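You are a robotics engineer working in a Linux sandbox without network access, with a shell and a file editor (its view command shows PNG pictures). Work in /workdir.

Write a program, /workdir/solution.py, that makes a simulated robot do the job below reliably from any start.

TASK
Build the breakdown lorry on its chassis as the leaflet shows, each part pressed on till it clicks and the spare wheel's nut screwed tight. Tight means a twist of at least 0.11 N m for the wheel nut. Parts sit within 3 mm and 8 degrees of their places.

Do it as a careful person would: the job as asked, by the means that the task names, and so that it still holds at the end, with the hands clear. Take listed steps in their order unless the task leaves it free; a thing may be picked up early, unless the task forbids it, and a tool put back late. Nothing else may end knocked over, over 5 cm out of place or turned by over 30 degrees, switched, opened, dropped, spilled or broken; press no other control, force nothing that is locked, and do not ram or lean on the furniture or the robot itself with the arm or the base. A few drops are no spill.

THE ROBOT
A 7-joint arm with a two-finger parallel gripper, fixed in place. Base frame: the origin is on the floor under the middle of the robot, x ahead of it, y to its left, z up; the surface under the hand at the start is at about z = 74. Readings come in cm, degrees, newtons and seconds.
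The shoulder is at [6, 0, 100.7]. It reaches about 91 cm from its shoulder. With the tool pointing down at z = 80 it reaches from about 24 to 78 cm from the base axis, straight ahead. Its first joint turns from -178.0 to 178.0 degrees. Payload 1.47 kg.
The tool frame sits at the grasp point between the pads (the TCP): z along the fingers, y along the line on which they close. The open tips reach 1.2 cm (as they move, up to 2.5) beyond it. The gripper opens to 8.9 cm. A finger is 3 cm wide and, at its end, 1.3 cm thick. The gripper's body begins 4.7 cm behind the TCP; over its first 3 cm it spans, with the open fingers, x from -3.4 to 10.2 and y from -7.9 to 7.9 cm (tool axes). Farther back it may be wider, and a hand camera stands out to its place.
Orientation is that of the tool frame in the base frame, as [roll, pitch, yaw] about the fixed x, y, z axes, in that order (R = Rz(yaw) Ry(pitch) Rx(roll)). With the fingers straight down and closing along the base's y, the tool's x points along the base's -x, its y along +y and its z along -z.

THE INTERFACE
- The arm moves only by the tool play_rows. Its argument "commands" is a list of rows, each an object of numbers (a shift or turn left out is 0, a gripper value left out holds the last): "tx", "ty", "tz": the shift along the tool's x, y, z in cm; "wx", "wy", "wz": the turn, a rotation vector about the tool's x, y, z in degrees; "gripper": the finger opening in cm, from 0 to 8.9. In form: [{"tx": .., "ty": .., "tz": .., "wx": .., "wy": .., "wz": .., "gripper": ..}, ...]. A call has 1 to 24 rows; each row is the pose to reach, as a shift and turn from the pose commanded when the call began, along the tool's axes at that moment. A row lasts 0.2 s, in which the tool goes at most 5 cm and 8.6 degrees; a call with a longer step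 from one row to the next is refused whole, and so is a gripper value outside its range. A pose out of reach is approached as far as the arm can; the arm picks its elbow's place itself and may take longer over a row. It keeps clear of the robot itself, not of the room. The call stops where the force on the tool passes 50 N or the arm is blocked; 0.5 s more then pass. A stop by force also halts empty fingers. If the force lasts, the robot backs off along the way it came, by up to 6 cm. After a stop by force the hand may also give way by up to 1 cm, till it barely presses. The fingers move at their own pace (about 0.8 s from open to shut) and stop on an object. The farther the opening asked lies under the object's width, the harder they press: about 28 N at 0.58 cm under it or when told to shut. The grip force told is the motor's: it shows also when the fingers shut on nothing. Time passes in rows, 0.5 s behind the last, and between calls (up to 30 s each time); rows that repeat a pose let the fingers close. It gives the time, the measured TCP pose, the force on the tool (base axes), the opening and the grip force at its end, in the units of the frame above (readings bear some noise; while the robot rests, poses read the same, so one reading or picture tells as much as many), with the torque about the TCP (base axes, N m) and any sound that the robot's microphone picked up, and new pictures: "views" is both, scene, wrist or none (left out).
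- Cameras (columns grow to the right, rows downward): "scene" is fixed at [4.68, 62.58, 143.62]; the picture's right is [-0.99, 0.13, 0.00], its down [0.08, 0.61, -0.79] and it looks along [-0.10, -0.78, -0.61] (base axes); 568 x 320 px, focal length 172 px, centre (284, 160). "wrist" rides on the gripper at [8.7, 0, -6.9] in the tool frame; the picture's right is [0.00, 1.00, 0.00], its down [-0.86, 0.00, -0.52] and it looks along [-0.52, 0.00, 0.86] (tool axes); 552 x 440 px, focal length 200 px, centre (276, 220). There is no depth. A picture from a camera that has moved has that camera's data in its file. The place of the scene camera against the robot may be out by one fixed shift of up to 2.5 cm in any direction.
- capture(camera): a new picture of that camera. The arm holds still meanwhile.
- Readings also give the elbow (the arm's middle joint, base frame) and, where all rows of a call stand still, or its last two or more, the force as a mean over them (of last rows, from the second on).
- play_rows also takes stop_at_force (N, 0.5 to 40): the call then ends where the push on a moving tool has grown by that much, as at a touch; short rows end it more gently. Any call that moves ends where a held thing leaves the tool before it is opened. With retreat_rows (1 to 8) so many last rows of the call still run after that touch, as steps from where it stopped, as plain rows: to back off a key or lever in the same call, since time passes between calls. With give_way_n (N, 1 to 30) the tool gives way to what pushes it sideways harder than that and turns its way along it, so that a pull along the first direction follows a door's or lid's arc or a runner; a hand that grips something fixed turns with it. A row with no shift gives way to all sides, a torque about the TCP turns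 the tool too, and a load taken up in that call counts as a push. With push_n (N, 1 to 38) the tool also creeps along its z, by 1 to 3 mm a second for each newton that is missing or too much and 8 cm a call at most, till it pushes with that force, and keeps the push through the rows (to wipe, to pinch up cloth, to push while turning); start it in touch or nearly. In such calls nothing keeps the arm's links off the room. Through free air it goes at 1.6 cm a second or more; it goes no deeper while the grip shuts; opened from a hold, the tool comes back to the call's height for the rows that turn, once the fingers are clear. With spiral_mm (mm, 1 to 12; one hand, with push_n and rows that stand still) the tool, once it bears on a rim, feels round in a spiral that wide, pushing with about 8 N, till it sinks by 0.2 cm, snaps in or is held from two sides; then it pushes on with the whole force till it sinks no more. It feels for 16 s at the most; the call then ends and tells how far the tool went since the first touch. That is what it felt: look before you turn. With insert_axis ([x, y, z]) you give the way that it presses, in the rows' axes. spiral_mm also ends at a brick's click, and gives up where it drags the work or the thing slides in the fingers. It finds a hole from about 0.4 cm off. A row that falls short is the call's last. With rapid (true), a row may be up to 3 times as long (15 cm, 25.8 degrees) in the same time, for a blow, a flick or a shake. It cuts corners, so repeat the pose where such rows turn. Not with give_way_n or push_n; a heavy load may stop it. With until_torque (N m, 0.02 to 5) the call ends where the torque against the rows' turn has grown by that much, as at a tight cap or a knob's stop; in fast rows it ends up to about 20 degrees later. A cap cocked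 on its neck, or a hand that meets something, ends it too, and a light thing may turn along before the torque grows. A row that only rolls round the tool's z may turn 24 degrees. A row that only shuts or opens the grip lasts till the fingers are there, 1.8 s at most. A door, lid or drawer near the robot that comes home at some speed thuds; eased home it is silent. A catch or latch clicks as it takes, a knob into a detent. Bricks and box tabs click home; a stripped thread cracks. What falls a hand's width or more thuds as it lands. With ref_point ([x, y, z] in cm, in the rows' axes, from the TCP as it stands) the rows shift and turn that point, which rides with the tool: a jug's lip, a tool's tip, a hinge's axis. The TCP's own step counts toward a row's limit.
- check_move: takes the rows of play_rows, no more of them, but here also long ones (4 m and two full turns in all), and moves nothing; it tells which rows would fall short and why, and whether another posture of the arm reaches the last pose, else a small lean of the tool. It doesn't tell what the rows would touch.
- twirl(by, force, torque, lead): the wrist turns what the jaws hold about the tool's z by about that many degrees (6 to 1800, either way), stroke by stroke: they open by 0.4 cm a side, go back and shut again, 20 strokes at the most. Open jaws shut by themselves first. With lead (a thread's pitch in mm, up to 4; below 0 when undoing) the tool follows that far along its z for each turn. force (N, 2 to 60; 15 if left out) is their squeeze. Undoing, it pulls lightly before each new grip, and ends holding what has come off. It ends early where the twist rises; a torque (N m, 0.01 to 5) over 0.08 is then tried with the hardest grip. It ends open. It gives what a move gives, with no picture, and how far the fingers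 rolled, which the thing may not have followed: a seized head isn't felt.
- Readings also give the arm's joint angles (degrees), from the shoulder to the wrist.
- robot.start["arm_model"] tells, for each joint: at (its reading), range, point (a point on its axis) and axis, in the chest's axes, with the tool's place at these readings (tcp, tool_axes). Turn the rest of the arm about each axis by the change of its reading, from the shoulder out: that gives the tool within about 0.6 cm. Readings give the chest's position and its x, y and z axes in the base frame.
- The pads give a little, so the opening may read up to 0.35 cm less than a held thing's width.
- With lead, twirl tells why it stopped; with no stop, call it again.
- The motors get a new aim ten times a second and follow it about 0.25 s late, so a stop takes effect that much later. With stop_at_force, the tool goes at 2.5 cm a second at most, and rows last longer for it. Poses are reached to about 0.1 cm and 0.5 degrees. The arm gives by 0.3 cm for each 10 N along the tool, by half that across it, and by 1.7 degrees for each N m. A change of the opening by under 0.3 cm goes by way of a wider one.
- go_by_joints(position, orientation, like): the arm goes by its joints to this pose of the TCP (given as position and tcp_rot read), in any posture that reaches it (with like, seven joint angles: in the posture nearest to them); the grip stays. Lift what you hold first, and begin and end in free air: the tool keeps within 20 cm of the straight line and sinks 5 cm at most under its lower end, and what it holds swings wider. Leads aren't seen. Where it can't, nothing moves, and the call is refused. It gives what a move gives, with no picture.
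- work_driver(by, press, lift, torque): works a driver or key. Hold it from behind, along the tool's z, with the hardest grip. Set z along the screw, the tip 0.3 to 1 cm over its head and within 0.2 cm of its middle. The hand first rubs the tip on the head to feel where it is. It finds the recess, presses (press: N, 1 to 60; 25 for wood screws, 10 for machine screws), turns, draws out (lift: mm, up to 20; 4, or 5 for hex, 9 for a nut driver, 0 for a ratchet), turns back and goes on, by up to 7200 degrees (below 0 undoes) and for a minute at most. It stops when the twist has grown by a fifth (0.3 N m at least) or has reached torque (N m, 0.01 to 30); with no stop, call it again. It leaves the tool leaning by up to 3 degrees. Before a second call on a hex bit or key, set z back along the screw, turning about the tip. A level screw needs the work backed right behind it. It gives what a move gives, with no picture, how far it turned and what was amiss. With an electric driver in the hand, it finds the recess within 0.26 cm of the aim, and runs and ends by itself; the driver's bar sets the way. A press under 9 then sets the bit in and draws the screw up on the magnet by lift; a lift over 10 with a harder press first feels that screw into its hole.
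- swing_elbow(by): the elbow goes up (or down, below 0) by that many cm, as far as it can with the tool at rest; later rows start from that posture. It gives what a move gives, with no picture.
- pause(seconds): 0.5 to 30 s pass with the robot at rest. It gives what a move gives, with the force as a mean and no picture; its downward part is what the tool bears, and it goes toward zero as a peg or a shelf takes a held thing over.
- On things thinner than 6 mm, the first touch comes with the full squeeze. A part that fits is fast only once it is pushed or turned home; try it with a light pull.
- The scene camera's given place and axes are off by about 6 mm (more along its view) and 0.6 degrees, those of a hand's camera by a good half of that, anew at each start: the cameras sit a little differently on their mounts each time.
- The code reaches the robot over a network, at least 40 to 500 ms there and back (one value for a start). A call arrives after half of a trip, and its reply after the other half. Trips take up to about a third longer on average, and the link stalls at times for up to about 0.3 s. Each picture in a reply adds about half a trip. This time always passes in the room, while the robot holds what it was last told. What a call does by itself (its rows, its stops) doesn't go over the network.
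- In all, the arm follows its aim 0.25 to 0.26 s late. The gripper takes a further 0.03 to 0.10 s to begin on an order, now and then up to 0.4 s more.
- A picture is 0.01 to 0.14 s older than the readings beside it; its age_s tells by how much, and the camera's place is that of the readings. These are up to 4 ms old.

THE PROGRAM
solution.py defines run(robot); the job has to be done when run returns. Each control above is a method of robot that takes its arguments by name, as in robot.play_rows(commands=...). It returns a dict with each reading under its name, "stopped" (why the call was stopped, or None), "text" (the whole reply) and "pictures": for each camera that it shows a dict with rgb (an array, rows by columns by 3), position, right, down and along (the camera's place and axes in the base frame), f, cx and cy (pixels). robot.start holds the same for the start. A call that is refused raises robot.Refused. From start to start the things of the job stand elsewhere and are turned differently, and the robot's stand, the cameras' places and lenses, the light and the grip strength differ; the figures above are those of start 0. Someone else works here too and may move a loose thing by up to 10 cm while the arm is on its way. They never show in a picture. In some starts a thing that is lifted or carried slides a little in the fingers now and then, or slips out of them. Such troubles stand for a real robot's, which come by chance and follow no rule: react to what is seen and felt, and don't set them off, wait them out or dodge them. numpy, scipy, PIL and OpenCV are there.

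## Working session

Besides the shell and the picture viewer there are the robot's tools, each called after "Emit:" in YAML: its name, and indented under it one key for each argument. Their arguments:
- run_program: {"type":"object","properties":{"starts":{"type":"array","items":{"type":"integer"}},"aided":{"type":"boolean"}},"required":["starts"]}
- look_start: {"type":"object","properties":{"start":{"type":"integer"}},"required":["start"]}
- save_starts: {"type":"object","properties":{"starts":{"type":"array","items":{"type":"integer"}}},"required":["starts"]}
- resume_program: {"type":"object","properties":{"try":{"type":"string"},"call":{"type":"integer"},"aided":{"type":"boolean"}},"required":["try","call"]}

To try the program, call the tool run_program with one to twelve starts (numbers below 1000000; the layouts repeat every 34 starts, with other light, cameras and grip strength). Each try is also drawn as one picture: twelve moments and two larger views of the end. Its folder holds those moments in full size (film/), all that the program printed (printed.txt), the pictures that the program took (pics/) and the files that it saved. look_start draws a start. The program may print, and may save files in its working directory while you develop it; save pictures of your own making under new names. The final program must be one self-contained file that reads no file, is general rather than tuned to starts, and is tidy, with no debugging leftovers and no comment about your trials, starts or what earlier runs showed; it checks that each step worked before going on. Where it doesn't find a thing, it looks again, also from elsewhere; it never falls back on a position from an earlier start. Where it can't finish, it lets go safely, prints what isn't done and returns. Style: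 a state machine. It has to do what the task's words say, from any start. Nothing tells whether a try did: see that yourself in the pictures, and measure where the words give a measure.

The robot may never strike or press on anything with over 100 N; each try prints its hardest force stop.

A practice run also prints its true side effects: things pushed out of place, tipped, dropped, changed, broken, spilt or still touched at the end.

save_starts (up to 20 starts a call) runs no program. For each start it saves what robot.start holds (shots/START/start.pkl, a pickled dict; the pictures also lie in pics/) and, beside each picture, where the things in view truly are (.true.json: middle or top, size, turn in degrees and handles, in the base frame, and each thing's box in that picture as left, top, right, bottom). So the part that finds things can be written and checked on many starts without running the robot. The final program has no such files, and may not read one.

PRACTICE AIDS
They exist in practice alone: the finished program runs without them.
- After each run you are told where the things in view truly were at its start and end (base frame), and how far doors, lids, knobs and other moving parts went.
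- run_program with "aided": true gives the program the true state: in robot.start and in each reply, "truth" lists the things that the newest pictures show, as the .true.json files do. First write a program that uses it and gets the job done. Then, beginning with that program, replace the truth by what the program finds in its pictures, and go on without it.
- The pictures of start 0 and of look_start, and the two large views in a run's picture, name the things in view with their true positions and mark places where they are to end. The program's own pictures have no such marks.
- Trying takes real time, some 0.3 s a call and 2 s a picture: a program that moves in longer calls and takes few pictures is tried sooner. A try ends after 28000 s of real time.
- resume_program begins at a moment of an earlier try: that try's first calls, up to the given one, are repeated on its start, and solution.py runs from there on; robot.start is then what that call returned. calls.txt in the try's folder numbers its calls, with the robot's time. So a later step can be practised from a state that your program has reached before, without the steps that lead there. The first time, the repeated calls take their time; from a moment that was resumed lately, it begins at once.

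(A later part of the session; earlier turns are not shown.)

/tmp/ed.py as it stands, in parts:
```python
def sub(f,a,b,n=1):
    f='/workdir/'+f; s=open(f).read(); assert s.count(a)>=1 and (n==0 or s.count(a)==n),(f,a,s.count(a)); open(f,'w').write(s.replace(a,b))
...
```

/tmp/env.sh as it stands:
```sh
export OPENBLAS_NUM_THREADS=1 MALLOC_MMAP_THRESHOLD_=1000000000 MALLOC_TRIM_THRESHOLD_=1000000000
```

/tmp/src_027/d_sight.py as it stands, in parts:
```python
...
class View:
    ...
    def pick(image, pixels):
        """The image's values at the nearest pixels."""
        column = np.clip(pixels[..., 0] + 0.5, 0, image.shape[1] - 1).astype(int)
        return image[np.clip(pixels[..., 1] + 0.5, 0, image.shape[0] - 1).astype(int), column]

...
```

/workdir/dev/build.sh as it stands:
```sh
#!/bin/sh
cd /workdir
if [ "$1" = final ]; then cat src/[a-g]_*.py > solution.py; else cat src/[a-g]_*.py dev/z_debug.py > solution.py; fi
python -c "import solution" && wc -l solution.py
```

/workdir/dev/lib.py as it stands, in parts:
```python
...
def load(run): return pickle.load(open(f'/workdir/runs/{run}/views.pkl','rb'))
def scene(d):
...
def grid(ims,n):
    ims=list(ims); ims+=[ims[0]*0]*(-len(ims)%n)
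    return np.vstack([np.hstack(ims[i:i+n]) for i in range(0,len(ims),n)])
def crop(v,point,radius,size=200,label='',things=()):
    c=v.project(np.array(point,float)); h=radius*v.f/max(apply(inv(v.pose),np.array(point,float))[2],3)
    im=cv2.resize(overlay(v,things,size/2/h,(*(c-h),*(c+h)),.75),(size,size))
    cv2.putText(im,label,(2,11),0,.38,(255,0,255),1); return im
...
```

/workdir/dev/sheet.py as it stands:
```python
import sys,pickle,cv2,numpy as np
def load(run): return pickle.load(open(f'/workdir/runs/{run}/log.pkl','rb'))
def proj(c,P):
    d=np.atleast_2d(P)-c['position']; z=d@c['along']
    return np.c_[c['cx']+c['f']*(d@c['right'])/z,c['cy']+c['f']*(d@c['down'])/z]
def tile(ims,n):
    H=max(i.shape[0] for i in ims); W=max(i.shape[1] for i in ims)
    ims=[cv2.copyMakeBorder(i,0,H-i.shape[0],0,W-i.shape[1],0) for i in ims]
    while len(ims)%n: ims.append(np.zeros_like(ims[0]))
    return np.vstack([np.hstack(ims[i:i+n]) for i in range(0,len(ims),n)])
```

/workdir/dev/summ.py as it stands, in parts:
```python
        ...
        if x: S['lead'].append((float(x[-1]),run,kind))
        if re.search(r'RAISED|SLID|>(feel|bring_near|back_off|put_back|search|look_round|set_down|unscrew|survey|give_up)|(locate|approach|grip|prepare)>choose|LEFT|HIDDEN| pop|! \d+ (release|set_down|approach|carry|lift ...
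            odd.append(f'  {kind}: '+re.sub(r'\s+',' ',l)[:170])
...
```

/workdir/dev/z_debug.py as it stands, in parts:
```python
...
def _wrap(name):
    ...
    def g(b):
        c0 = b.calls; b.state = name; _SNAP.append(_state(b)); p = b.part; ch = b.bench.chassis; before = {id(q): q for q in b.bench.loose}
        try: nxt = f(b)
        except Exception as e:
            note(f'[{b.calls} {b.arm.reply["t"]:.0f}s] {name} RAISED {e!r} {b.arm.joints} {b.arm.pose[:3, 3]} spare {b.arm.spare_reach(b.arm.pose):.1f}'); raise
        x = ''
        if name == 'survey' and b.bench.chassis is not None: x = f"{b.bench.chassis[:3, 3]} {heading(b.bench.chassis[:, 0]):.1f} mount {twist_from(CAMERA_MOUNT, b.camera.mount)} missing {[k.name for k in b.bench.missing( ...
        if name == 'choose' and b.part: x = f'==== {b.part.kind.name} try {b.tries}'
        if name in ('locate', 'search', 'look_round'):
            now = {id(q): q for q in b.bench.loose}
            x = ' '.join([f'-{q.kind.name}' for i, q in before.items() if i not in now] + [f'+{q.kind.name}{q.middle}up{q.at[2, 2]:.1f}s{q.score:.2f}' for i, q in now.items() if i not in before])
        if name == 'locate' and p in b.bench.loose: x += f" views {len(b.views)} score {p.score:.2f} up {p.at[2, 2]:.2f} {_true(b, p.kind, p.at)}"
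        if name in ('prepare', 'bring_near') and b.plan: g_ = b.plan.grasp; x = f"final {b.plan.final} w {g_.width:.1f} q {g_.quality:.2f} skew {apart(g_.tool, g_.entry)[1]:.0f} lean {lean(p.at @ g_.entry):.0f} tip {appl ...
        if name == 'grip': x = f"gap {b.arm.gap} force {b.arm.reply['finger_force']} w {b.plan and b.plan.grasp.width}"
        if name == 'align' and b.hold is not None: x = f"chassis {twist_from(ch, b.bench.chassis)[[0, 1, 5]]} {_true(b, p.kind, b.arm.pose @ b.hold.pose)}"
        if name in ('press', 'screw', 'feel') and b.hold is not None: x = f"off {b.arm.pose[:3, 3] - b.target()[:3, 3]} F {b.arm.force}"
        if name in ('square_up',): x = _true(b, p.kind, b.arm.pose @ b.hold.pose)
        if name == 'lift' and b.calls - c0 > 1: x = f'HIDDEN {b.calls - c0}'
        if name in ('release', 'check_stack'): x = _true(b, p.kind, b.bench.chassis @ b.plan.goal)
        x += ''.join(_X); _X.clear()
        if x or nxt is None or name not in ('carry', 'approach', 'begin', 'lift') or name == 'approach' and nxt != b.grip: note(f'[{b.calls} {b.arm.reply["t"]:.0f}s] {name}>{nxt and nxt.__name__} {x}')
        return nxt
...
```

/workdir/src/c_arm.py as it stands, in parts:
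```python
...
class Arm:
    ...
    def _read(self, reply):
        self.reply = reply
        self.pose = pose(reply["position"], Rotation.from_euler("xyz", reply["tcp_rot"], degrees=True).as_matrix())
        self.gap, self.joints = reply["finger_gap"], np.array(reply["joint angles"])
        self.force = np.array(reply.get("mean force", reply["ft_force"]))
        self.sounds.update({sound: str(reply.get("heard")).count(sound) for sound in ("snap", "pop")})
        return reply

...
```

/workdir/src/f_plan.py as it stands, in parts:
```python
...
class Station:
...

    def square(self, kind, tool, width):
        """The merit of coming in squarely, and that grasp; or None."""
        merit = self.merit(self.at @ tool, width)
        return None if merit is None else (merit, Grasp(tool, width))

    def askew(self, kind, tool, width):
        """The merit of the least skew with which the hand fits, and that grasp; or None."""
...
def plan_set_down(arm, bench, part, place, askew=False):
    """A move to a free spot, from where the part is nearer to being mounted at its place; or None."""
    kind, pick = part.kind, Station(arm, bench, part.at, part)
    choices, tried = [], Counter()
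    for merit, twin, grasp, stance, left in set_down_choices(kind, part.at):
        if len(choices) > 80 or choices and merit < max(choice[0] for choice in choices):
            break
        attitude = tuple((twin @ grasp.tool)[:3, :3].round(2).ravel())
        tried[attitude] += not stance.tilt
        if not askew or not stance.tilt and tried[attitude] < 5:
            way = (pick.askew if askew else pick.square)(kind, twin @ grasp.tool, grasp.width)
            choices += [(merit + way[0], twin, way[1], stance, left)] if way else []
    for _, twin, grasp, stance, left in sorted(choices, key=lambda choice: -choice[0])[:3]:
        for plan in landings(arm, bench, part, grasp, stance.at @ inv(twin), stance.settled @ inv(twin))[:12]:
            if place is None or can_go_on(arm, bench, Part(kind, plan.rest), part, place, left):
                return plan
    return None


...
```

Emit:
run_program:
  starts: [112,120,122,123,126,135,111,114,121]
  aided: true

```text
start 112: the program ran to its end; ended at 1297 s after 398 calls; force stops 0; side effects: none; picture: runs/029_start112/film.png
truly, at the start (base frame, cm): spare wheel middle [37.7, -7.1, 75.0], turned 18.0 degrees; drive motor middle [36.3, 36.8, 75.4], turned -110.0 degrees; lorry bonnet middle [61.3, 35.5, 76.3], turned -90.0 degrees; front bumper middle [29.4, 29.4, 74.8], turned 79.0 degrees; dashboard middle [42.9, 35.1, 76.3], turned 55.0 degrees; lorry seat middle [36.6, 12.7, 76.0], turned -127.0 degrees; lorry seat middle [41.7, 22.8, 76.4], turned -44.0 degrees; lorry cab middle [44.0, 10.1, 77.7], turned -12.0 degrees; battery pack middle [34.2, 7.5, 75.3], turned 59.0 degrees; exhaust stack middle [43.0, -24.5, 78.3], turned -89.0 degrees; exhaust stack middle [43.0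, -30.5, 78.3], turned -90.0 degrees; crane post middle [35.4, -45.6, 76.3], turned -172.0 degrees; crane jib middle [66.6, -44.4, 77.9], turned 159.0 degrees; light bar middle [30.9, -32.3, 74.9], turned 91.0 degrees; wheel nut middle [37.0, -33.3, 74.7], turned -30.0 degrees; lorry chassis middle [57.0, -2.0, 78.9], turned -90.0 degrees
truly, at the end (base frame, cm): spare wheel middle [57.0, -9.2, 81.6], turned 17.0 degrees; lorry bonnet middle [57.0, 8.0, 82.5], turned -90.0 degrees; front bumper middle [57.0, 12.7, 81.4], turned -90.0 degrees; lorry cab middle [57.0, 1.3, 84.3], turned -90.0 degrees; battery pack middle [57.0, -3.3, 81.9], turned 90.0 degrees; exhaust stack middle [60.0, -3.0, 84.5], turned -90.0 degrees; exhaust stack middle [54.0, -3.0, 84.5], turned -91.0 degrees; crane post middle [57.0, -15.3, 82.9], turned -90.0 degrees; crane jib middle [57.0, -16.7, 88.5], turned -90.0 degrees; light bar middle [57.0, 2.1, 88.4], turned 90.0 degrees; wheel nut middle [57.0, -9.1, 83.4], turned -44.0 degrees; lorry chassis middle [57.0, -2.0, 78.9], turned -90.0 degrees; lorry leaflet middle [87.6, -5.9, 87.3], turned -89.0 degrees; crane parts tray middle [52.0, -33.0, 74.6], turned -90.0 degrees; cab parts tray middle [52.0, 29.0, 74.6], turned -90.0 degrees
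A part has popped off its studs.
The lorry is built.
mounted 15 pics 141 real 1289s waiting 789s

start 120: the program ran to its end; ended at 1140 s after 362 calls; force stops 0; side effects: none; picture: runs/029_start120/film.png
truly, at the start (base frame, cm): spare wheel middle [51.4, -58.5, 75.0], turned 113.0 degrees; drive motor middle [50.4, 2.0, 75.4], turned 11.0 degrees; lorry bonnet middle [38.1, 22.8, 75.9], turned -143.0 degrees; front bumper middle [48.7, 25.2, 75.2], turned 21.0 degrees; dashboard middle [53.8, 26.5, 76.3], turned 2.0 degrees; lorry seat middle [37.5, -10.0, 76.0], turned -12.0 degrees; lorry seat middle [38.3, -15.3, 76.0], turned 139.0 degrees; lorry cab middle [38.4, 5.4, 77.7], turned 125.0 degrees; battery pack middle [49.0, -12.6, 75.3], turned -105.0 degrees; exhaust stack middle [48.0, -34.5, 78.3], turned -89.0 degrees; exhaust stack middle [48.0, -40.5, 78.3], turned -90.0 degrees; crane post middle [40.6, -40.8, 76.3], turned 2.0 degrees; crane jib middle [46.2, -25.9, 77.9], turned 21.0 degrees; light bar middle [62.5, -51.3, 75.3], turned 97.0 degrees; wheel nut middle [56.8, -48.0, 75.1], turned -90.0 degrees; crane parts tray middle [57.0, -43.0, 74.6], turned -90.0 degrees
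truly, at the end (base frame, cm): spare wheel middle [61.9, -19.1, 81.6], turned 119.0 degrees; lorry bonnet middle [62.0, -2.0, 82.5], turned -90.0 degrees; front bumper middle [62.0, 2.7, 81.4], turned -90.0 degrees; lorry cab middle [62.0, -8.7, 84.3], turned -90.0 degrees; battery pack middle [61.9, -13.3, 81.9], turned -90.0 degrees; exhaust stack middle [58.9, -13.0, 84.5], turned -90.0 degrees; exhaust stack middle [64.9, -13.0, 84.5], turned -89.0 degrees; crane post middle [61.9, -25.3, 82.9], turned 90.0 degrees; crane jib middle [61.9, -26.6, 88.5], turned -90.0 degrees; light bar middle [62.0, -7.9, 88.4], turned 90.0 degrees; wheel nut middle [61.9, -19.1, 83.4], turned -93.0 degrees; lorry chassis middle [61.9, -12.0, 78.9], turned -90.0 degrees; lorry leaflet middle [93.3, -10.5, 87.3], turned -87.0 degrees; crane parts tray middle [57.0, -43.0, 74.6], turned -90.0 degrees; cab parts tray middle [57.0, 19.0, 74.6], turned -90.0 degrees
The lorry is built.
mounted 15 pics 130 real 1213s waiting 743s

start 122: the program ran to its end; ended at 1382 s after 388 calls; force stops 0; side effects: none; picture: runs/029_start122/film.png
truly, at the start (base frame, cm): spare wheel middle [44.7, -22.6, 75.0], turned 128.0 degrees; drive motor middle [43.6, 21.8, 75.4], turned -143.0 degrees; lorry bonnet middle [71.3, 30.5, 76.3], turned -90.0 degrees; front bumper middle [54.7, 27.0, 75.2], turned -43.0 degrees; dashboard middle [44.1, 41.0, 75.9], turned -72.0 degrees; lorry seat middle [56.7, 43.1, 76.0], turned -29.0 degrees; lorry seat middle [47.1, -7.3, 76.0], turned 11.0 degrees; lorry cab middle [68.6, 17.8, 78.1], turned -88.0 degrees; battery pack middle [38.3, 30.3, 75.3], turned 132.0 degrees; exhaust stack middle [53.0, -29.7, 78.3],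 turned -89.0 degrees; exhaust stack middle [53.1, -35.7, 78.3], turned -89.0 degrees; crane post middle [43.5, -46.9, 76.3], turned -116.0 degrees; crane jib middle [68.3, -47.0, 78.3], turned -177.0 degrees; light bar middle [71.0, -31.3, 75.3], turned 0.0 degrees; wheel nut middle [52.4, -39.6, 75.1], turned -109.0 degrees; lorry chassis middle [67.0, -7.0, 78.9], turned -90.0 degrees
truly, at the end (base frame, cm): spare wheel middle [66.9, -14.1, 81.6], turned 139.0 degrees; lorry bonnet middle [67.0, 3.0, 82.5], turned -90.0 degrees; front bumper middle [67.0, 7.7, 81.4], turned -90.0 degrees; lorry cab middle [66.9, -3.7, 84.3], turned -90.0 degrees; battery pack middle [66.9, -8.3, 81.9], turned 90.0 degrees; exhaust stack middle [69.9, -8.0, 84.5], turned -90.0 degrees; exhaust stack middle [63.9, -8.0, 84.5], turned -90.0 degrees; crane post middle [66.9, -20.3, 82.9], turned -90.0 degrees; crane jib middle [66.9, -21.7, 88.5], turned -90.0 degrees; light bar middle [66.9, -2.9, 88.4], turned -90.0 degrees; wheel nut middle [66.9, -14.1, 83.4], turned 165.0 degrees; lorry chassis middle [66.9, -7.0, 78.9], turned -90.0 degrees; lorry leaflet middle [98.3, -8.8, 87.3], turned -94.0 degrees; crane parts tray middle [62.1, -38.2, 74.6], turned -90.0 degrees; cab parts tray middle [62.0, 24.0, 74.6], turned -90.0 degrees
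The lorry is built.
mounted 15 pics 142 real 1307s waiting 810s

start 123: the program ran to its end; ended at 1148 s after 353 calls; force stops 0; side effects: none; picture: runs/029_start123/film.png
truly, at the start (base frame, cm): spare wheel middle [29.1, -17.6, 75.0], turned -120.0 degrees; drive motor middle [42.9, 33.4, 75.8], turned -176.0 degrees; lorry bonnet middle [61.3, 40.5, 76.3], turned -90.0 degrees; front bumper middle [33.1, 14.4, 74.8], turned -67.0 degrees; dashboard middle [45.1, 43.0, 76.3], turned -169.0 degrees; lorry seat middle [33.0, 27.6, 76.0], turned -3.0 degrees; lorry seat middle [35.4, 36.8, 76.0], turned -136.0 degrees; lorry cab middle [58.6, 27.8, 78.1], turned -88.0 degrees; battery pack middle [41.5, 10.5, 75.3], turned -23.0 degrees; exhaust stack middle [43.0, -19.5, 78.3], turned -89.0 degrees; exhaust stack middle [43.0, -25.5, 78.3], turned -90.0 degrees; crane post middle [55.6, -43.2, 76.3], turned -50.0 degrees; crane jib middle [60.4, -33.8, 78.3], turned -88.0 degrees; light bar middle [43.7, 2.5, 74.9], turned -45.0 degrees; wheel nut middle [41.9, -44.3, 74.7], turned 34.0 degrees; crane parts tray middle [52.0, -28.0, 74.6], turned -90.0 degrees
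truly, at the end (base frame, cm): spare wheel middle [57.0, -4.2, 81.6], turned -121.0 degrees; lorry bonnet middle [57.0, 13.0, 82.5], turned -90.0 degrees; front bumper middle [57.0, 17.7, 81.4], turned -90.0 degrees; dashboard middle [57.0, 7.7, 82.5], turned -90.0 degrees; lorry cab middle [57.0, 6.3, 84.3], turned -90.0 degrees; battery pack middle [57.0, 1.7, 81.9], turned -90.0 degrees; exhaust stack middle [60.0, 2.0, 84.5], turned -89.0 degrees; exhaust stack middle [54.0, 2.0, 84.5], turned -90.0 degrees; crane post middle [56.9, -10.3, 82.9], turned -90.0 degrees; crane jib middle [56.9, -11.6, 88.5], turned -90.0 degrees; light bar middle [57.0, 7.1, 88.4], turned 90.0 degrees; wheel nut middle [56.9, -4.1, 83.4], turned 25.0 degrees; lorry chassis middle [57.0, 3.0, 78.9], turned -90.0 degrees; lorry leaflet middle [88.5, 10.6, 87.3], turned -88.0 degrees; crane parts tray middle [52.0, -28.0, 74.6], turned -90.0 degrees; cab parts tray middle [52.0, 34.0, 74.6], turned -90.0 degrees
The battery pack has slid between the pads.
The seat has slid between the pads.
The light bar has slid between the pads.
The lorry is built.
mounted 15 pics 130 real 1220s waiting 739s

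start 126: the program ran to its end; ended at 1155 s after 375 calls; force stops 0; side effects: none; picture: runs/029_start126/film.png
truly, at the start (base frame, cm): spare wheel middle [34.6, 7.0, 75.0], turned -55.0 degrees; drive motor middle [31.1, 36.1, 75.4], turned -35.0 degrees; lorry bonnet middle [61.3, 40.5, 76.3], turned -90.0 degrees; front bumper middle [42.3, 39.2, 75.2], turned 2.0 degrees; dashboard middle [48.8, 41.5, 76.3], turned 2.0 degrees; lorry seat middle [45.1, 9.8, 76.0], turned -125.0 degrees; lorry seat middle [34.5, 28.3, 76.0], turned -132.0 degrees; lorry cab middle [58.6, 27.8, 78.1], turned -88.0 degrees; battery pack middle [44.5, 15.6, 75.3], turned 133.0 degrees; exhaust stack middle [43.0, -19.5, 78.3], turned -89.0 degrees; exhaust stack middle [43.0, -25.5, 78.3], turned -90.0 degrees; crane post middle [34.8, -46.0, 76.3], turned 8.0 degrees; crane jib middle [67.1, -40.8, 77.9], turned 176.0 degrees; light bar middle [54.9, -38.4, 75.3], turned 67.0 degrees; wheel nut middle [38.0, -10.8, 74.7], turned 124.0 degrees; lorry chassis middle [57.0, 3.0, 78.9], turned -90.0 degrees
truly, at the end (base frame, cm): spare wheel middle [56.9, -4.1, 81.6], turned -66.0 degrees; lorry bonnet middle [56.9, 13.0, 82.5], turned -90.0 degrees; front bumper middle [56.9, 17.8, 81.4], turned -90.0 degrees; lorry seat middle [55.5, 4.9, 82.6], turned -90.0 degrees; lorry cab middle [56.9, 6.3, 84.3], turned -90.0 degrees; battery pack middle [57.0, 1.7, 81.9], turned 90.0 degrees; exhaust stack middle [60.0, 2.0, 84.5], turned -92.0 degrees; exhaust stack middle [54.0, 2.0, 84.5], turned -90.0 degrees; crane post middle [57.0, -10.3, 82.9], turned 90.0 degrees; crane jib middle [57.0, -11.6, 88.5], turned -90.0 degrees; light bar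 middle [56.9, 7.1, 88.4], turned 89.0 degrees; wheel nut middle [57.0, -4.1, 83.4], turned 118.0 degrees; lorry chassis middle [57.0, 3.0, 78.9], turned -90.0 degrees; lorry leaflet middle [89.0, 1.9, 87.3], turned -88.0 degrees; crane parts tray middle [52.0, -28.0, 74.6], turned -90.0 degrees; cab parts tray middle [52.0, 34.0, 74.6], turned -90.0 degrees
The dashboard has slid between the pads.
The cab has slid between the pads.
The lorry is built.
mounted 15 pics 131 real 1176s waiting 750s

start 135: the program ran to its end; ended at 1260 s after 360 calls; force stops 0; side effects: none; picture: runs/029_start135/film.png
truly, at the start (base frame, cm): spare wheel middle [31.5, -12.5, 75.0], turned -143.0 degrees; drive motor middle [28.0, 16.3, 75.4], turned 63.0 degrees; lorry bonnet middle [61.3, 40.5, 76.3], turned -90.0 degrees; front bumper middle [46.6, 5.0, 74.8], turned -177.0 degrees; dashboard middle [33.2, 41.5, 75.9], turned 53.0 degrees; lorry seat middle [41.2, 13.7, 76.0], turned -113.0 degrees; lorry seat middle [41.7, 42.0, 76.4], turned 110.0 degrees; lorry cab middle [58.6, 27.8, 78.1], turned -88.0 degrees; battery pack middle [39.1, -5.4, 75.3], turned -24.0 degrees; exhaust stack middle [43.0, -19.5, 78.3], turned -89.0 degrees; exhaust stack middle [43.0, -25.5, 78.3], turned -90.0 degrees; crane post middle [35.6, -36.6, 76.3], turned -122.0 degrees; crane jib middle [60.3, -37.2, 78.3], turned 179.0 degrees; light bar middle [61.8, -41.6, 74.9], turned 97.0 degrees; wheel nut middle [40.4, -43.0, 74.7], turned -95.0 degrees; cab parts tray middle [52.0, 34.0, 74.6], turned -90.0 degrees
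truly, at the end (base frame, cm): spare wheel middle [57.0, -4.1, 81.6], turned -159.0 degrees; lorry bonnet middle [57.0, 13.0, 82.5], turned -90.0 degrees; front bumper middle [57.0, 17.7, 81.4], turned -90.0 degrees; lorry cab middle [57.0, 6.3, 84.3], turned -90.0 degrees; battery pack middle [57.0, 1.7, 81.9], turned -90.0 degrees; exhaust stack middle [60.0, 2.0, 84.5], turned -90.0 degrees; exhaust stack middle [54.0, 2.0, 84.5], turned -89.0 degrees; crane post middle [57.0, -10.3, 82.9], turned -90.0 degrees; crane jib middle [56.9, -11.7, 88.5], turned -90.0 degrees; light bar middle [57.0, 7.1, 88.4], turned 90.0 degrees; wheel nut middle [57.0, -4.1, 83.4], turned -74.0 degrees; lorry chassis middle [57.0, 3.0, 78.9], turned -90.0 degrees; lorry leaflet middle [88.5, 3.1, 87.3], turned -91.0 degrees; crane parts tray middle [52.0, -28.0, 74.6], turned -90.0 degrees; cab parts tray middle [52.0, 34.0, 74.6], turned -90.0 degrees
The seat has slid between the pads.
The light bar has slid between the pads.
The lorry is built.
mounted 15 pics 131 real 1193s waiting 746s

start 111: the program ran to its end; ended at 1350 s after 402 calls; force stops 0; side effects: none; picture: runs/029_start111/film.png
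truly, at the start (base frame, cm): spare wheel middle [56.5, 7.2, 75.0], turned 26.0 degrees; drive motor middle [19.9, 72.0, 75.8], turned -42.0 degrees; lorry bonnet middle [25.3, 75.5, 76.3], turned -45.0 degrees; front bumper middle [32.1, 36.9, 74.8], turned -19.0 degrees; dashboard middle [10.6, 64.8, 76.3], turned 87.0 degrees; lorry seat middle [24.2, 51.2, 76.4], turned -1.0 degrees; lorry seat middle [30.5, 45.0, 76.0], turned 92.0 degrees; lorry cab middle [32.4, 64.6, 78.1], turned -43.0 degrees; battery pack middle [11.1, 52.5, 75.3], turned 74.0 degrees; exhaust stack middle [54.8, 20.2, 78.3], turned -44.0 degrees; exhaust stack middle [59.0, 15.9, 78.3], turned -45.0 degrees; crane post middle [51.6, 27.9, 76.3], turned 53.0 degrees; crane jib middle [72.1, 1.6, 77.9], turned -26.0 degrees; light bar middle [87.0, 24.7, 74.9], turned 61.0 degrees; wheel nut middle [82.7, 9.8, 74.7], turned 74.0 degrees
truly, at the end (base frame, cm): spare wheel middle [53.8, 40.9, 81.6], turned 97.0 degrees; lorry bonnet middle [41.7, 53.0, 82.5], turned -45.0 degrees; front bumper middle [38.3, 56.4, 81.4], turned -45.0 degrees; lorry cab middle [46.4, 48.3, 84.3], turned -45.0 degrees; battery pack middle [49.7, 45.0, 81.9], turned 135.0 degrees; exhaust stack middle [51.6, 47.4, 84.5], turned -43.0 degrees; exhaust stack middle [47.4, 43.1, 84.5], turned -44.0 degrees; crane post middle [58.2, 36.6, 82.9], turned 135.0 degrees; crane jib middle [59.1, 35.6, 88.5], turned -45.0 degrees; light bar middle [45.9, 48.9, 88.4], turned 135.0 degrees; wheel nut middle [53.8, 41.0, 83.4], turned 117.0 degrees; lorry chassis middle [48.8, 46.0, 78.9], turned -45.0 degrees; lorry leaflet middle [72.4, 66.6, 87.3], turned -46.0 degrees; crane parts tray middle [67.2, 20.5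, 74.6], turned -45.0 degrees; cab parts tray middle [23.3, 64.4, 74.6], turned -45.0 degrees
The lorry is built.
mounted 15 pics 143 real 1342s waiting 808s

start 114: the program ran to its end; ended at 1265 s after 399 calls; force stops 0; side effects: none; picture: runs/029_start114/film.png
truly, at the start (base frame, cm): spare wheel middle [40.7, -23.6, 75.0], turned 159.0 degrees; drive motor middle [50.6, 26.9, 75.8], turned 105.0 degrees; lorry bonnet middle [66.3, 40.5, 76.3], turned -90.0 degrees; front bumper middle [35.5, 42.7, 74.8], turned -69.0 degrees; dashboard middle [31.1, 26.8, 75.9], turned -172.0 degrees; lorry seat middle [46.3, 10.2, 76.0], turned 98.0 degrees; lorry seat middle [49.8, -4.8, 76.0], turned -130.0 degrees; lorry cab middle [63.6, 27.8, 78.1], turned -88.0 degrees; battery pack middle [37.7, 9.5, 75.3], turned -84.0 degrees; exhaust stack middle [48.0, -19.5, 78.3], turned -89.0 degrees; exhaust stack middle [48.0, -25.5, 78.3], turned -90.0 degrees; crane post middle [35.9, -31.2, 76.3], turned -98.0 degrees; crane jib middle [62.9, -45.6, 77.9], turned 77.0 degrees; light bar middle [45.5, -12.4, 74.8], turned -72.0 degrees; wheel nut middle [46.1, -44.3, 74.7], turned 97.0 degrees; crane parts tray middle [57.0, -28.0, 74.6], turned -90.0 degrees
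truly, at the end (base frame, cm): spare wheel middle [61.8, -4.2, 81.6], turned -129.0 degrees; lorry bonnet middle [62.0, 12.9, 82.5], turned -90.0 degrees; front bumper middle [62.1, 17.6, 81.4], turned -91.0 degrees; lorry seat middle [60.4, 4.8, 82.6], turned -91.0 degrees; lorry cab middle [61.9, 6.2, 84.3], turned -91.0 degrees; battery pack middle [61.9, 1.6, 81.9], turned -90.0 degrees; exhaust stack middle [64.9, 1.9, 84.5], turned -90.0 degrees; exhaust stack middle [58.9, 1.9, 84.5], turned -91.0 degrees; crane post middle [61.7, -10.4, 82.9], turned -91.0 degrees; crane jib middle [61.7, -11.7, 88.5], turned -91.0 degrees; light bar middle [61.9, 7.0, 88.4], turned 89.0 degrees; wheel nut middle [61.8, -4.2, 83.4], turned 93.0 degrees; lorry chassis middle [61.9, 2.9, 78.9], turned -91.0 degrees; lorry leaflet middle [93.3, 6.7, 87.3], turned -88.0 degrees; crane parts tray middle [57.0, -28.0, 74.6], turned -90.0 degrees; cab parts tray middle [57.0, 34.0, 74.6], turned -90.0 degrees
The lorry is built.
mounted 15 pics 143 real 1364s waiting 827s

start 121: the program ran to its end; ended at 1333 s after 393 calls; force stops 0; side effects: none; picture: runs/029_start121/film.png
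truly, at the start (base frame, cm): spare wheel middle [49.5, -3.4, 75.0], turned -1.0 degrees; drive motor middle [60.0, 46.8, 75.8], turned -87.0 degrees; lorry bonnet middle [66.3, 45.5, 76.3], turned -90.0 degrees; front bumper middle [38.2, 25.3, 74.8], turned -121.0 degrees; dashboard middle [41.8, 42.9, 74.8], turned 175.0 degrees; lorry seat middle [62.2, 60.3, 76.0], turned -93.0 degrees; lorry seat middle [51.1, 34.4, 76.4], turned 88.0 degrees; lorry cab middle [63.6, 32.8, 78.1], turned -88.0 degrees; battery pack middle [38.3, 39.9, 75.3], turned 2.0 degrees; exhaust stack middle [48.0, -14.5, 78.3], turned -89.0 degrees; exhaust stack middle [48.0, -20.5, 78.3], turned -90.0 degrees; crane post middle [42.0, -2.7, 76.3], turned 100.0 degrees; crane jib middle [34.9, -29.6, 77.9], turned 163.0 degrees; light bar middle [66.0, -16.2, 75.3], turned 0.0 degrees; wheel nut middle [41.2, -24.3, 74.7], turned 87.0 degrees; cab parts tray middle [57.0, 39.0, 74.6], turned -90.0 degrees
truly, at the end (base frame, cm): spare wheel middle [61.9, 0.9, 81.6], turned -71.0 degrees; lorry bonnet middle [62.0, 18.0, 82.5], turned -90.0 degrees; front bumper middle [62.0, 22.7, 81.4], turned -90.0 degrees; lorry cab middle [62.0, 11.3, 84.3], turned -90.0 degrees; battery pack middle [62.0, 6.7, 81.9], turned 90.0 degrees; exhaust stack middle [59.0, 7.0, 84.5], turned -91.0 degrees; exhaust stack middle [65.0, 6.9, 84.5], turned -92.0 degrees; crane post middle [61.9, -5.3, 82.9], turned 90.0 degrees; crane jib middle [61.9, -6.7, 88.5], turned -90.0 degrees; light bar middle [62.0, 12.1, 88.4], turned 90.0 degrees; wheel nut middle [61.9, 0.9, 83.4], turned 40.0 degrees; lorry chassis middle [62.0, 8.0, 78.9], turned -90.0 degrees; lorry leaflet middle [93.7, 11.5,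 87.3], turned -87.0 degrees; crane parts tray middle [57.0, -23.0, 74.6], turned -90.0 degrees; cab parts tray middle [57.0, 39.0, 74.6], turned -90.0 degrees
Held up in approach: stopped in row 10: the force on the tool changed by as much as was asked; the commanded pose now lies on the row's line, as far along as the tool got.
The lorry is built.
mounted 15 pics 141 real 1308s waiting 792s
```

```bash
cd /workdir; . /tmp/env.sh; sed -i 's/|LEFT|HIDDEN| pop/|LEFT| pop/; s/RAISED|SLID|>(feel|bring_near/RAISED|>(bring_near/; s/|(locate|approach|grip|prepare)>choose|/|(grip|prepare)>choose|/; s/! \\d+ (release|set_down|approach|carry|lift) stop/! \\d+ (release|approach|carry|lift) stop/; s/|Traceback| \[-+\]\[a-z\]/|Traceback|askew|check_stack>prepare/' dev/summ.py; python dev/summ.py 029 all | cut -c1-190; grep -B12 -A8 ' pop' runs/029_start112/trace.txt | cut -c1-170
```

```text
111
  bonnet: [176 542s] align>set_down chassis [0. 0. 0.] est-true [-0.08 0.01 0.06] 0.1 tilt 0 hand 0.87 n813 
  wheel nut: [240 740s] align>set_down chassis [0. 0. 0.] est-true [-0.05 -0.02 -0.1 ] 0.0 tilt 0 hand 0.77 n891 
  light bar: [287 1020s] align>set_down chassis [0. 0. 0.] est-true [0.02 0.05 0.1 ] -2.0 tilt 1 hand 0.92 n754 
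112
  bonnet: [182 542s] feel>back_off off [ 0.02 -0.01 -0.14] F [-1.31 -0.81 7.68] 
  bonnet:  ! 183 back_off None pop [-0.1, 0.1, -0.5] [56.99, 7.96, 85.95] 
  bonnet: [194 575s] inspect>press_again track 0.70 kept 8/8 
  bonnet:  ! 197 press_again stopped in row 17: the force on the tool changed None [-1.8, -0.2, 2.4] [57.02, 7.94, 86.84] 
  bonnet:  ! 201 press_again stopped in row 16: the force on the tool changed None [-0.3, -0.2, 0.2] [56.97, 13.58, 84.64] 
  bonnet:  ! 205 press_again stopped in row 17: the force on the tool changed None [0.0, 0.2, 0.3] [56.98, 1.28, 90.44] 
  bonnet:  ! 209 press_again stopped in row 16: the force on the tool changed None [0.1, 0.2, 0.6] [57.0, -4.36, 85.63] 
  bonnet: [210 623s] press_again>choose 
  wheel nut: [243 723s] align>set_down chassis [0. 0. 0.] est-true [-0.02 -0.06 -0. ] 0.0 tilt 0 hand 0.71 n638 
  crane jib: [372 1221s] align>set_down chassis [0. 0. 0.] est-true [ 0.05 0.03 -0.06] -0.1 tilt 0 hand 1.01 n692 
114
  seat: [114 351s] align>set_down chassis [0. 0. 0.] est-true [-0.02 -0.01 -0.06] 0.3 tilt 0 hand 0.84 n471 
  light bar: [263 905s] align>set_down chassis [0. 0. 0.] est-true [-0.2 -0.41 0.18] -0.2 tilt 20 hand 0.91 n867 
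  crane jib: [370 1187s] align>set_down chassis [0. 0. 0.] est-true [ 0.16 0.05 -0.02] 0.2 tilt 0 hand 0.92 n867 
120
  spare wheel: [199 570s] align>set_down chassis [0. 0. 0.] est-true [ 0.04 -0.05 -0. ] 0.0 tilt 0 hand 0.89 n858 
121
  battery pack:  ! 22 approach stopped in row 10: the force on the tool changed None [-0.4, -0.2, 0.1] [38.35, 39.89, 78.26] 
  battery pack: [22 116s] approach RAISED Blocked("stopped in row 10: the force on the tool changed by as much as was asked; the commanded pose now lies on the row's line, as far along a
  seat: [101 352s] align>set_down chassis [0. 0. 0.] est-true [-0.03 -0.01 -0.01] -0.2 tilt 0 hand 0.50 n705 
  wheel nut: [251 792s] align>set_down chassis [0. 0. 0.] est-true [0.01 0.06 0.07] 0.0 tilt 0 hand 0.61 n566 
122
  wheel nut: [229 749s] align>set_down chassis [0. 0. 0.] est-true [-0.07 0.02 -0. ] 0.0 tilt 0 hand 0.62 n629 
  crane jib: [361 1292s] align>set_down chassis [0. 0. 0.] est-true [-0.09 0.01 0.02] -0.2 tilt 0 hand 0.92 n744 
123

126
  crane jib: [343 1072s] align>set_down chassis [0. 0. 0.] est-true [ 0.02 -0.04 -0.05] -0.2 tilt 0 hand 0.84 n856 
135
  bumper: [157 517s] align>set_down chassis [0. 0. 0.] est-true [ 0.03 -0.25 0.05] -0.1 tilt 1 hand 0.54 n800 
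cal 9 [0.65 0.67] ['0.63 111 ', '0.66 120 ', '0.66 122 ', '0.67 112 ', '0.67 121 ']
score 153 [0.62 0.74] ['0.55 111 exhaust stack', '0.57 126 spare wheel', '0.58 120 spare wheel', '0.58 120 spare wheel', '0.58 121 spare wheel']
lead 153 [ 66.2 218. ] ['34 120 crane post', '36 121 wheel nut', '39 120 bumper', '40 121 crane post', '45 112 crane post']
above 153 [0.55 0.69] ['0.02 122 drive motor', '0.25 123 dashboard', '0.5 111 spare wheel', '0.51 120 spare wheel', '0.51 121 exhaust stack']
hand 170 [0.66 0.84] ['0.5 121 seat', '0.54 135 bumper', '0.6 122 bumper', '0.61 111 crane jib', '0.61 121 wheel nut']
track 146 [0.62 0.68] ['0.59 112 wheel nut', '0.6 111 bumper', '0.6 111 wheel nut', '0.6 120 wheel nut', '0.6 122 crane jib']
shown 135 [0.53 0.68] ['0.4 122 battery pack', '0.43 123 battery pack', '0.44 114 spare wheel', '0.46 111 battery pack', '0.47 135 battery pack']
[161 470s] press>release off [0.04 0.02 0.01] F [ 0.7 -0.2  0.9]
[163 475s] release>choose est-true [-0.08  0.02 -0.  ] 0.3 tilt 0 shown 0.71
[163 475s] choose>locate ==== bonnet try 1
[166 488s] locate>prepare  views 2 score 0.72 up 1.00 est-true [0.01 0.03 0.  ] -0.8 tilt 0 lead 157
[166 488s] prepare>approach final True w 5.8 q 1.95 skew 0 lean 0 tip [0.   0.   2.15]
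[171 508s] approach>grip  above 0.70
[172 510s] grip>lift gap 5.77 force 20.2 w 5.8
[175 519s] align>press chassis [ 0.   -0.02 -0.15] est-true [-0.05  0.07  0.08] 0.2 tilt 0 hand 1.01 n831 track 0.71
     ! 181 press stopped in row 8: the force on the tool changed  None [0.8, 0.4, 1.2] [56.95, 7.96, 84.89] 
[181 530s] press>feel off [-0.02  0.    0.02] F [0.8 0.4 1.2]
     ! 182 feel stopped in row 2: it sank and bears again, or is None [-0.5, 0.2, 1.3] [56.99, 7.95, 84.73] 
[182 542s] feel>back_off off [ 0.02 -0.01 -0.14] F [-1.31 -0.81  7.68]
     ! 183 back_off None pop [-0.1, 0.1, -0.5] [56.99, 7.96, 85.95] 
[183 545s] back_off>carry  hand 1.02 n831 SLID [-0.   -0.18  0.  ]
[185 551s] align>press chassis [0.01 0.01 0.02] est-true [0.03 0.06 0.15] -0.5 tilt 1 hand 1.04 n831 SLID [-0.   -0.18  0.  ] track 0.69
     ! 189 press None snap [-0.9, 0.5, 4.2] [56.97, 7.94, 84.73] 
[189 560s] press>release off [-0.01 -0.02  0.04] F [-0.9  0.5  4.2]
[191 565s] release>choose est-true [-0.02  0.03  0.  ] -0.8 tilt 0 shown 0.70
[191 565s] choose>inspect ==== bonnet try 0
[194 575s] inspect>press_again  track 0.70 kept 8/8
     ! 197 press_again stopped in row 17: the force on the tool changed None [-1.8, -0.2, 2.4] [57.02, 7.94, 86.84] 
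```

```bash
cd /workdir; head -16 runs/029_start121/trace.txt | cut -c1-220; cat > dev/q8.py <<'E'
from lib import *
L=load('029_start121'); ims=[]
for d in L:
    if 17<=d['call']<=30 and d['state'] in('approach','locate'):
        v,B=scene(d); print(d['call'],d['state'],[(t['name'],t['centre']) for t in d['truth'] if t['name'] in('battery pack','dashboard')])
        ims.append(crop(v,(39.5,41,75),6.5,330,f"{d['call']} {d['state']}",[p.body for p in B.loose]))
cv2.imwrite('/workdir/dev/v.png',grid(ims,5))
E
cd dev; . /tmp/env.sh; python q8.py
```

```text
[15 57s] survey>choose [61.99  7.94 80.6 ] -90.2 mount [ 0.61 -0.34 -0.64  0.19  0.14  0.04] missing [] cal 0.67
[15 57s] choose>locate ==== battery pack try 1
[18 98s] locate>prepare  views 2 score 0.67 up 1.00 est-true [ 0.03 -0.    0.  ] 0.0 tilt 0 lead 208
[18 98s] prepare>approach final True w 2.6 q 1.79 skew 0 lean 0 tip [ 0.   -0.    1.25]
     ! 22 approach stopped in row 10: the force on the tool changed None [-0.4, -0.2, 0.1] [38.35, 39.89, 78.26] 
[22 116s] approach RAISED Blocked("stopped in row 10: the force on the tool changed by as much as was asked; the commanded pose now lies on the row's line, as far along as the tool got") [ 28.4  26.2  23.4 117.9 -16.2  3
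[23 119s] recover>choose  above 0.66
[23 119s] choose>locate ==== battery pack try 3
[26 130s] locate>prepare  views 2 score 0.72 up 1.00 est-true [ 0.03 -0.01  0.02] -0.3 tilt 0 lead 189
[26 130s] prepare>approach final True w 3.4 q 1.72 skew 0 lean 0 tip [0.   0.   1.25]
[32 156s] approach>grip  above 0.62
[33 158s] grip>lift gap 3.42 force 27.9 w 3.4
[36 165s] align>press chassis [-0.01  0.01  0.01] est-true [ 0.01  0.06 -0.  ] 0.2 tilt 0 hand 0.83 n798 track 0.70
     ! 42 press None snap [-3.6, -2.2, 14.5] [61.98, 6.69, 84.33] 
[42 178s] press>release off [-0.01  0.03  0.04] F [-3.6 -2.2 14.5]
[44 183s] release>choose est-true [-0.01 -0.04  0.  ] -0.1 tilt 0 shown 0.64
18 locate [('dashboard', [41.8, 42.9, 74.8]), ('battery pack', [38.3, 39.9, 75.3])]
20 approach [('dashboard', [41.8, 42.9, 74.8]), ('battery pack', [38.3, 39.9, 75.3])]
24 locate [('dashboard', [41.9, 42.9, 74.8]), ('battery pack', [38.3, 39.9, 75.3])]
26 locate [('dashboard', [41.9, 42.9, 74.8]), ('battery pack', [38.3, 39.9, 75.3])]
29 approach [('dashboard', [41.9, 42.9, 74.8]), ('battery pack', [38.3, 39.9, 75.3])]
```

View /workdir/dev/v.png

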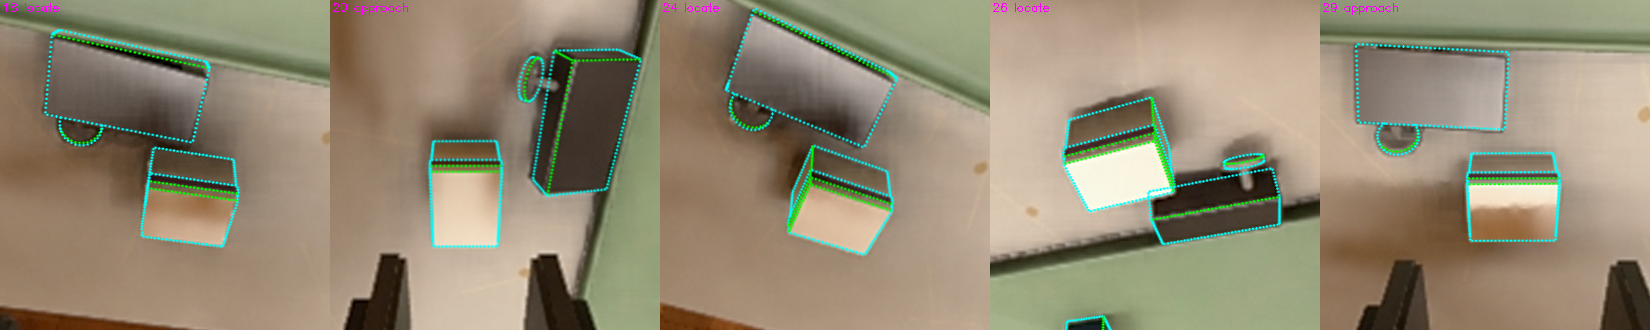

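```bash
cd /workdir; . /tmp/env.sh; sh dev/build.sh final; python - <<'E'
import ast,re,collections
s=open('solution.py').read(); t=ast.parse(s)
names=collections.Counter(re.findall(r'[A-Za-z_][A-Za-z_0-9]*',s))
for n in ast.walk(t):
    if isinstance(n,(ast.FunctionDef,ast.ClassDef)) and names[n.name]<2: print('unused',n.name)
    if isinstance(n,ast.FunctionDef):
        body=collections.Counter(x.id for x in ast.walk(n) if isinstance(x,ast.Name))
        for a in n.args.args:
            if a.arg!='self' and not body[a.arg]: print('unused arg',n.name,a.arg)
        st={x.id for x in ast.walk(n) if isinstance(x,ast.Name) and isinstance(x.ctx,ast.Store)}; ld={x.id for x in ast.walk(n) if isinstance(x,ast.Name) and isinstance(x.ctx,ast.Load)}
        if st-ld-{'_'}: print('unused local',n.name,st-ld-{'_'})
st=collections.Counter(x.attr for x in ast.walk(t) if isinstance(x,ast.Attribute) and isinstance(x.ctx,ast.Load))
print({x.attr for x in ast.walk(t) if isinstance(x,ast.Attribute) and isinstance(x.ctx,ast.Store) and not st[x.attr]})
print([x.id for n in t.body if isinstance(n,ast.Assign) for x in ast.walk(n) if isinstance(x,ast.Name) and isinstance(x.ctx,ast.Store) and names[x.id]<2])
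E
head -c 600 solution.py; grep -n '#' solution.py | cut -c1-150; sh dev/build.sh
```

```text
2177 solution.py
unused arg square kind
{'force'}
[]
import itertools
from collections import Counter
from contextlib import suppress
from functools import cache, cached_property

import cv2
import numpy as np
from scipy.spatial import ConvexHull, KDTree
from scipy.spatial.transform import Rotation

# ------------------------------------------------------------------ geometry
# Lengths are in cm and angles in degrees; a pose is a 4 x 4 matrix.

X, Y, Z = np.eye(3)


def rot(vector):
    return cv2.Rodrigues(np.radians(np.asarray(vector, float)))[0]


def rotvec(matrix):
    return Rotation.from_matrix(matrix[:3, :3]).as_rotvec(degrees=True)


de11:# ------------------------------------------------------------------ geometry
12:# Lengths are in cm and angles in degrees; a pose is a 4 x 4 matrix.
92:# -------------------------------------------------------------- solid shapes
94:# Each paint as a streak in the chroma plane (red - green, yellow - blue; the table is neutral):
95:# its two ends, its width, its range of brightness against the table, and how telling a match is.
237:# ------------------------------------------------------------------- the kit
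238:# A part's frame lies in the middle of its underside, x towards the lorry's tail.
239:# The chassis' frame lies in the middle of its deck and points the same way.
395:# The leaflet's steps in their order: the part, and its place on the deck.
422:# ------------------------------------------------------------------- the arm
642:# ---------------------------------------------------- fitting shapes to pictures
1016:# ----------------------------------------------------------------- the bench
1086:    # ---- what stands where
1135:    # ---- reading the pictures
1360:# ------------------------------------------------------------ choosing grasps
1634:# --------------------------------------------------------- the state machine
1677:    # ---- moving and looking
1764:    # ---- getting to know the table
1863:    # ---- handling a part
2128:    # ---- troubles
2287 solution.py
```

```bash
cd /workdir; . /tmp/env.sh; cat > /tmp/e3.py <<'E'
exec(open('/tmp/ed.py').read())
sub('src/c_arm.py','''        self.force = np.array(reply.get("mean force", reply["ft_force"]))\n''','')
sub('dev/z_debug.py','F {b.arm.force}',"F {b.arm.reply['ft_force']}")
sub('src/f_plan.py','def square(self, kind, tool, width):','def square(self, tool, width):')
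sub('src/f_plan.py','''            way = (pick.askew if askew else pick.square)(kind, twin @ grasp.tool, grasp.width)
''','''            tool = twin @ grasp.tool
            way = pick.askew(kind, tool, grasp.width) if askew else pick.square(tool, grasp.width)
''')
sub('src/a_geom.py','import itertools\n','''"""Builds the breakdown lorry in the leaflet's order and screws the spare wheel's nut tight.

The parts and the chassis are found by fitting their shapes to pictures of the wrist camera. For each part a grasp is
chosen that serves both where it lies and on the lorry; if there is none, the part goes by way of a free spot.
The state machine is the class Builder at the end.
"""
import itertools
''')
E
python /tmp/e3.py; sh dev/build.sh; grep -n "\.square(" -r src dev/*.py
```

```text
2293 solution.py
src/f_plan.py:242:            way = pick.askew(kind, tool, grasp.width) if askew else pick.square(tool, grasp.width)
```

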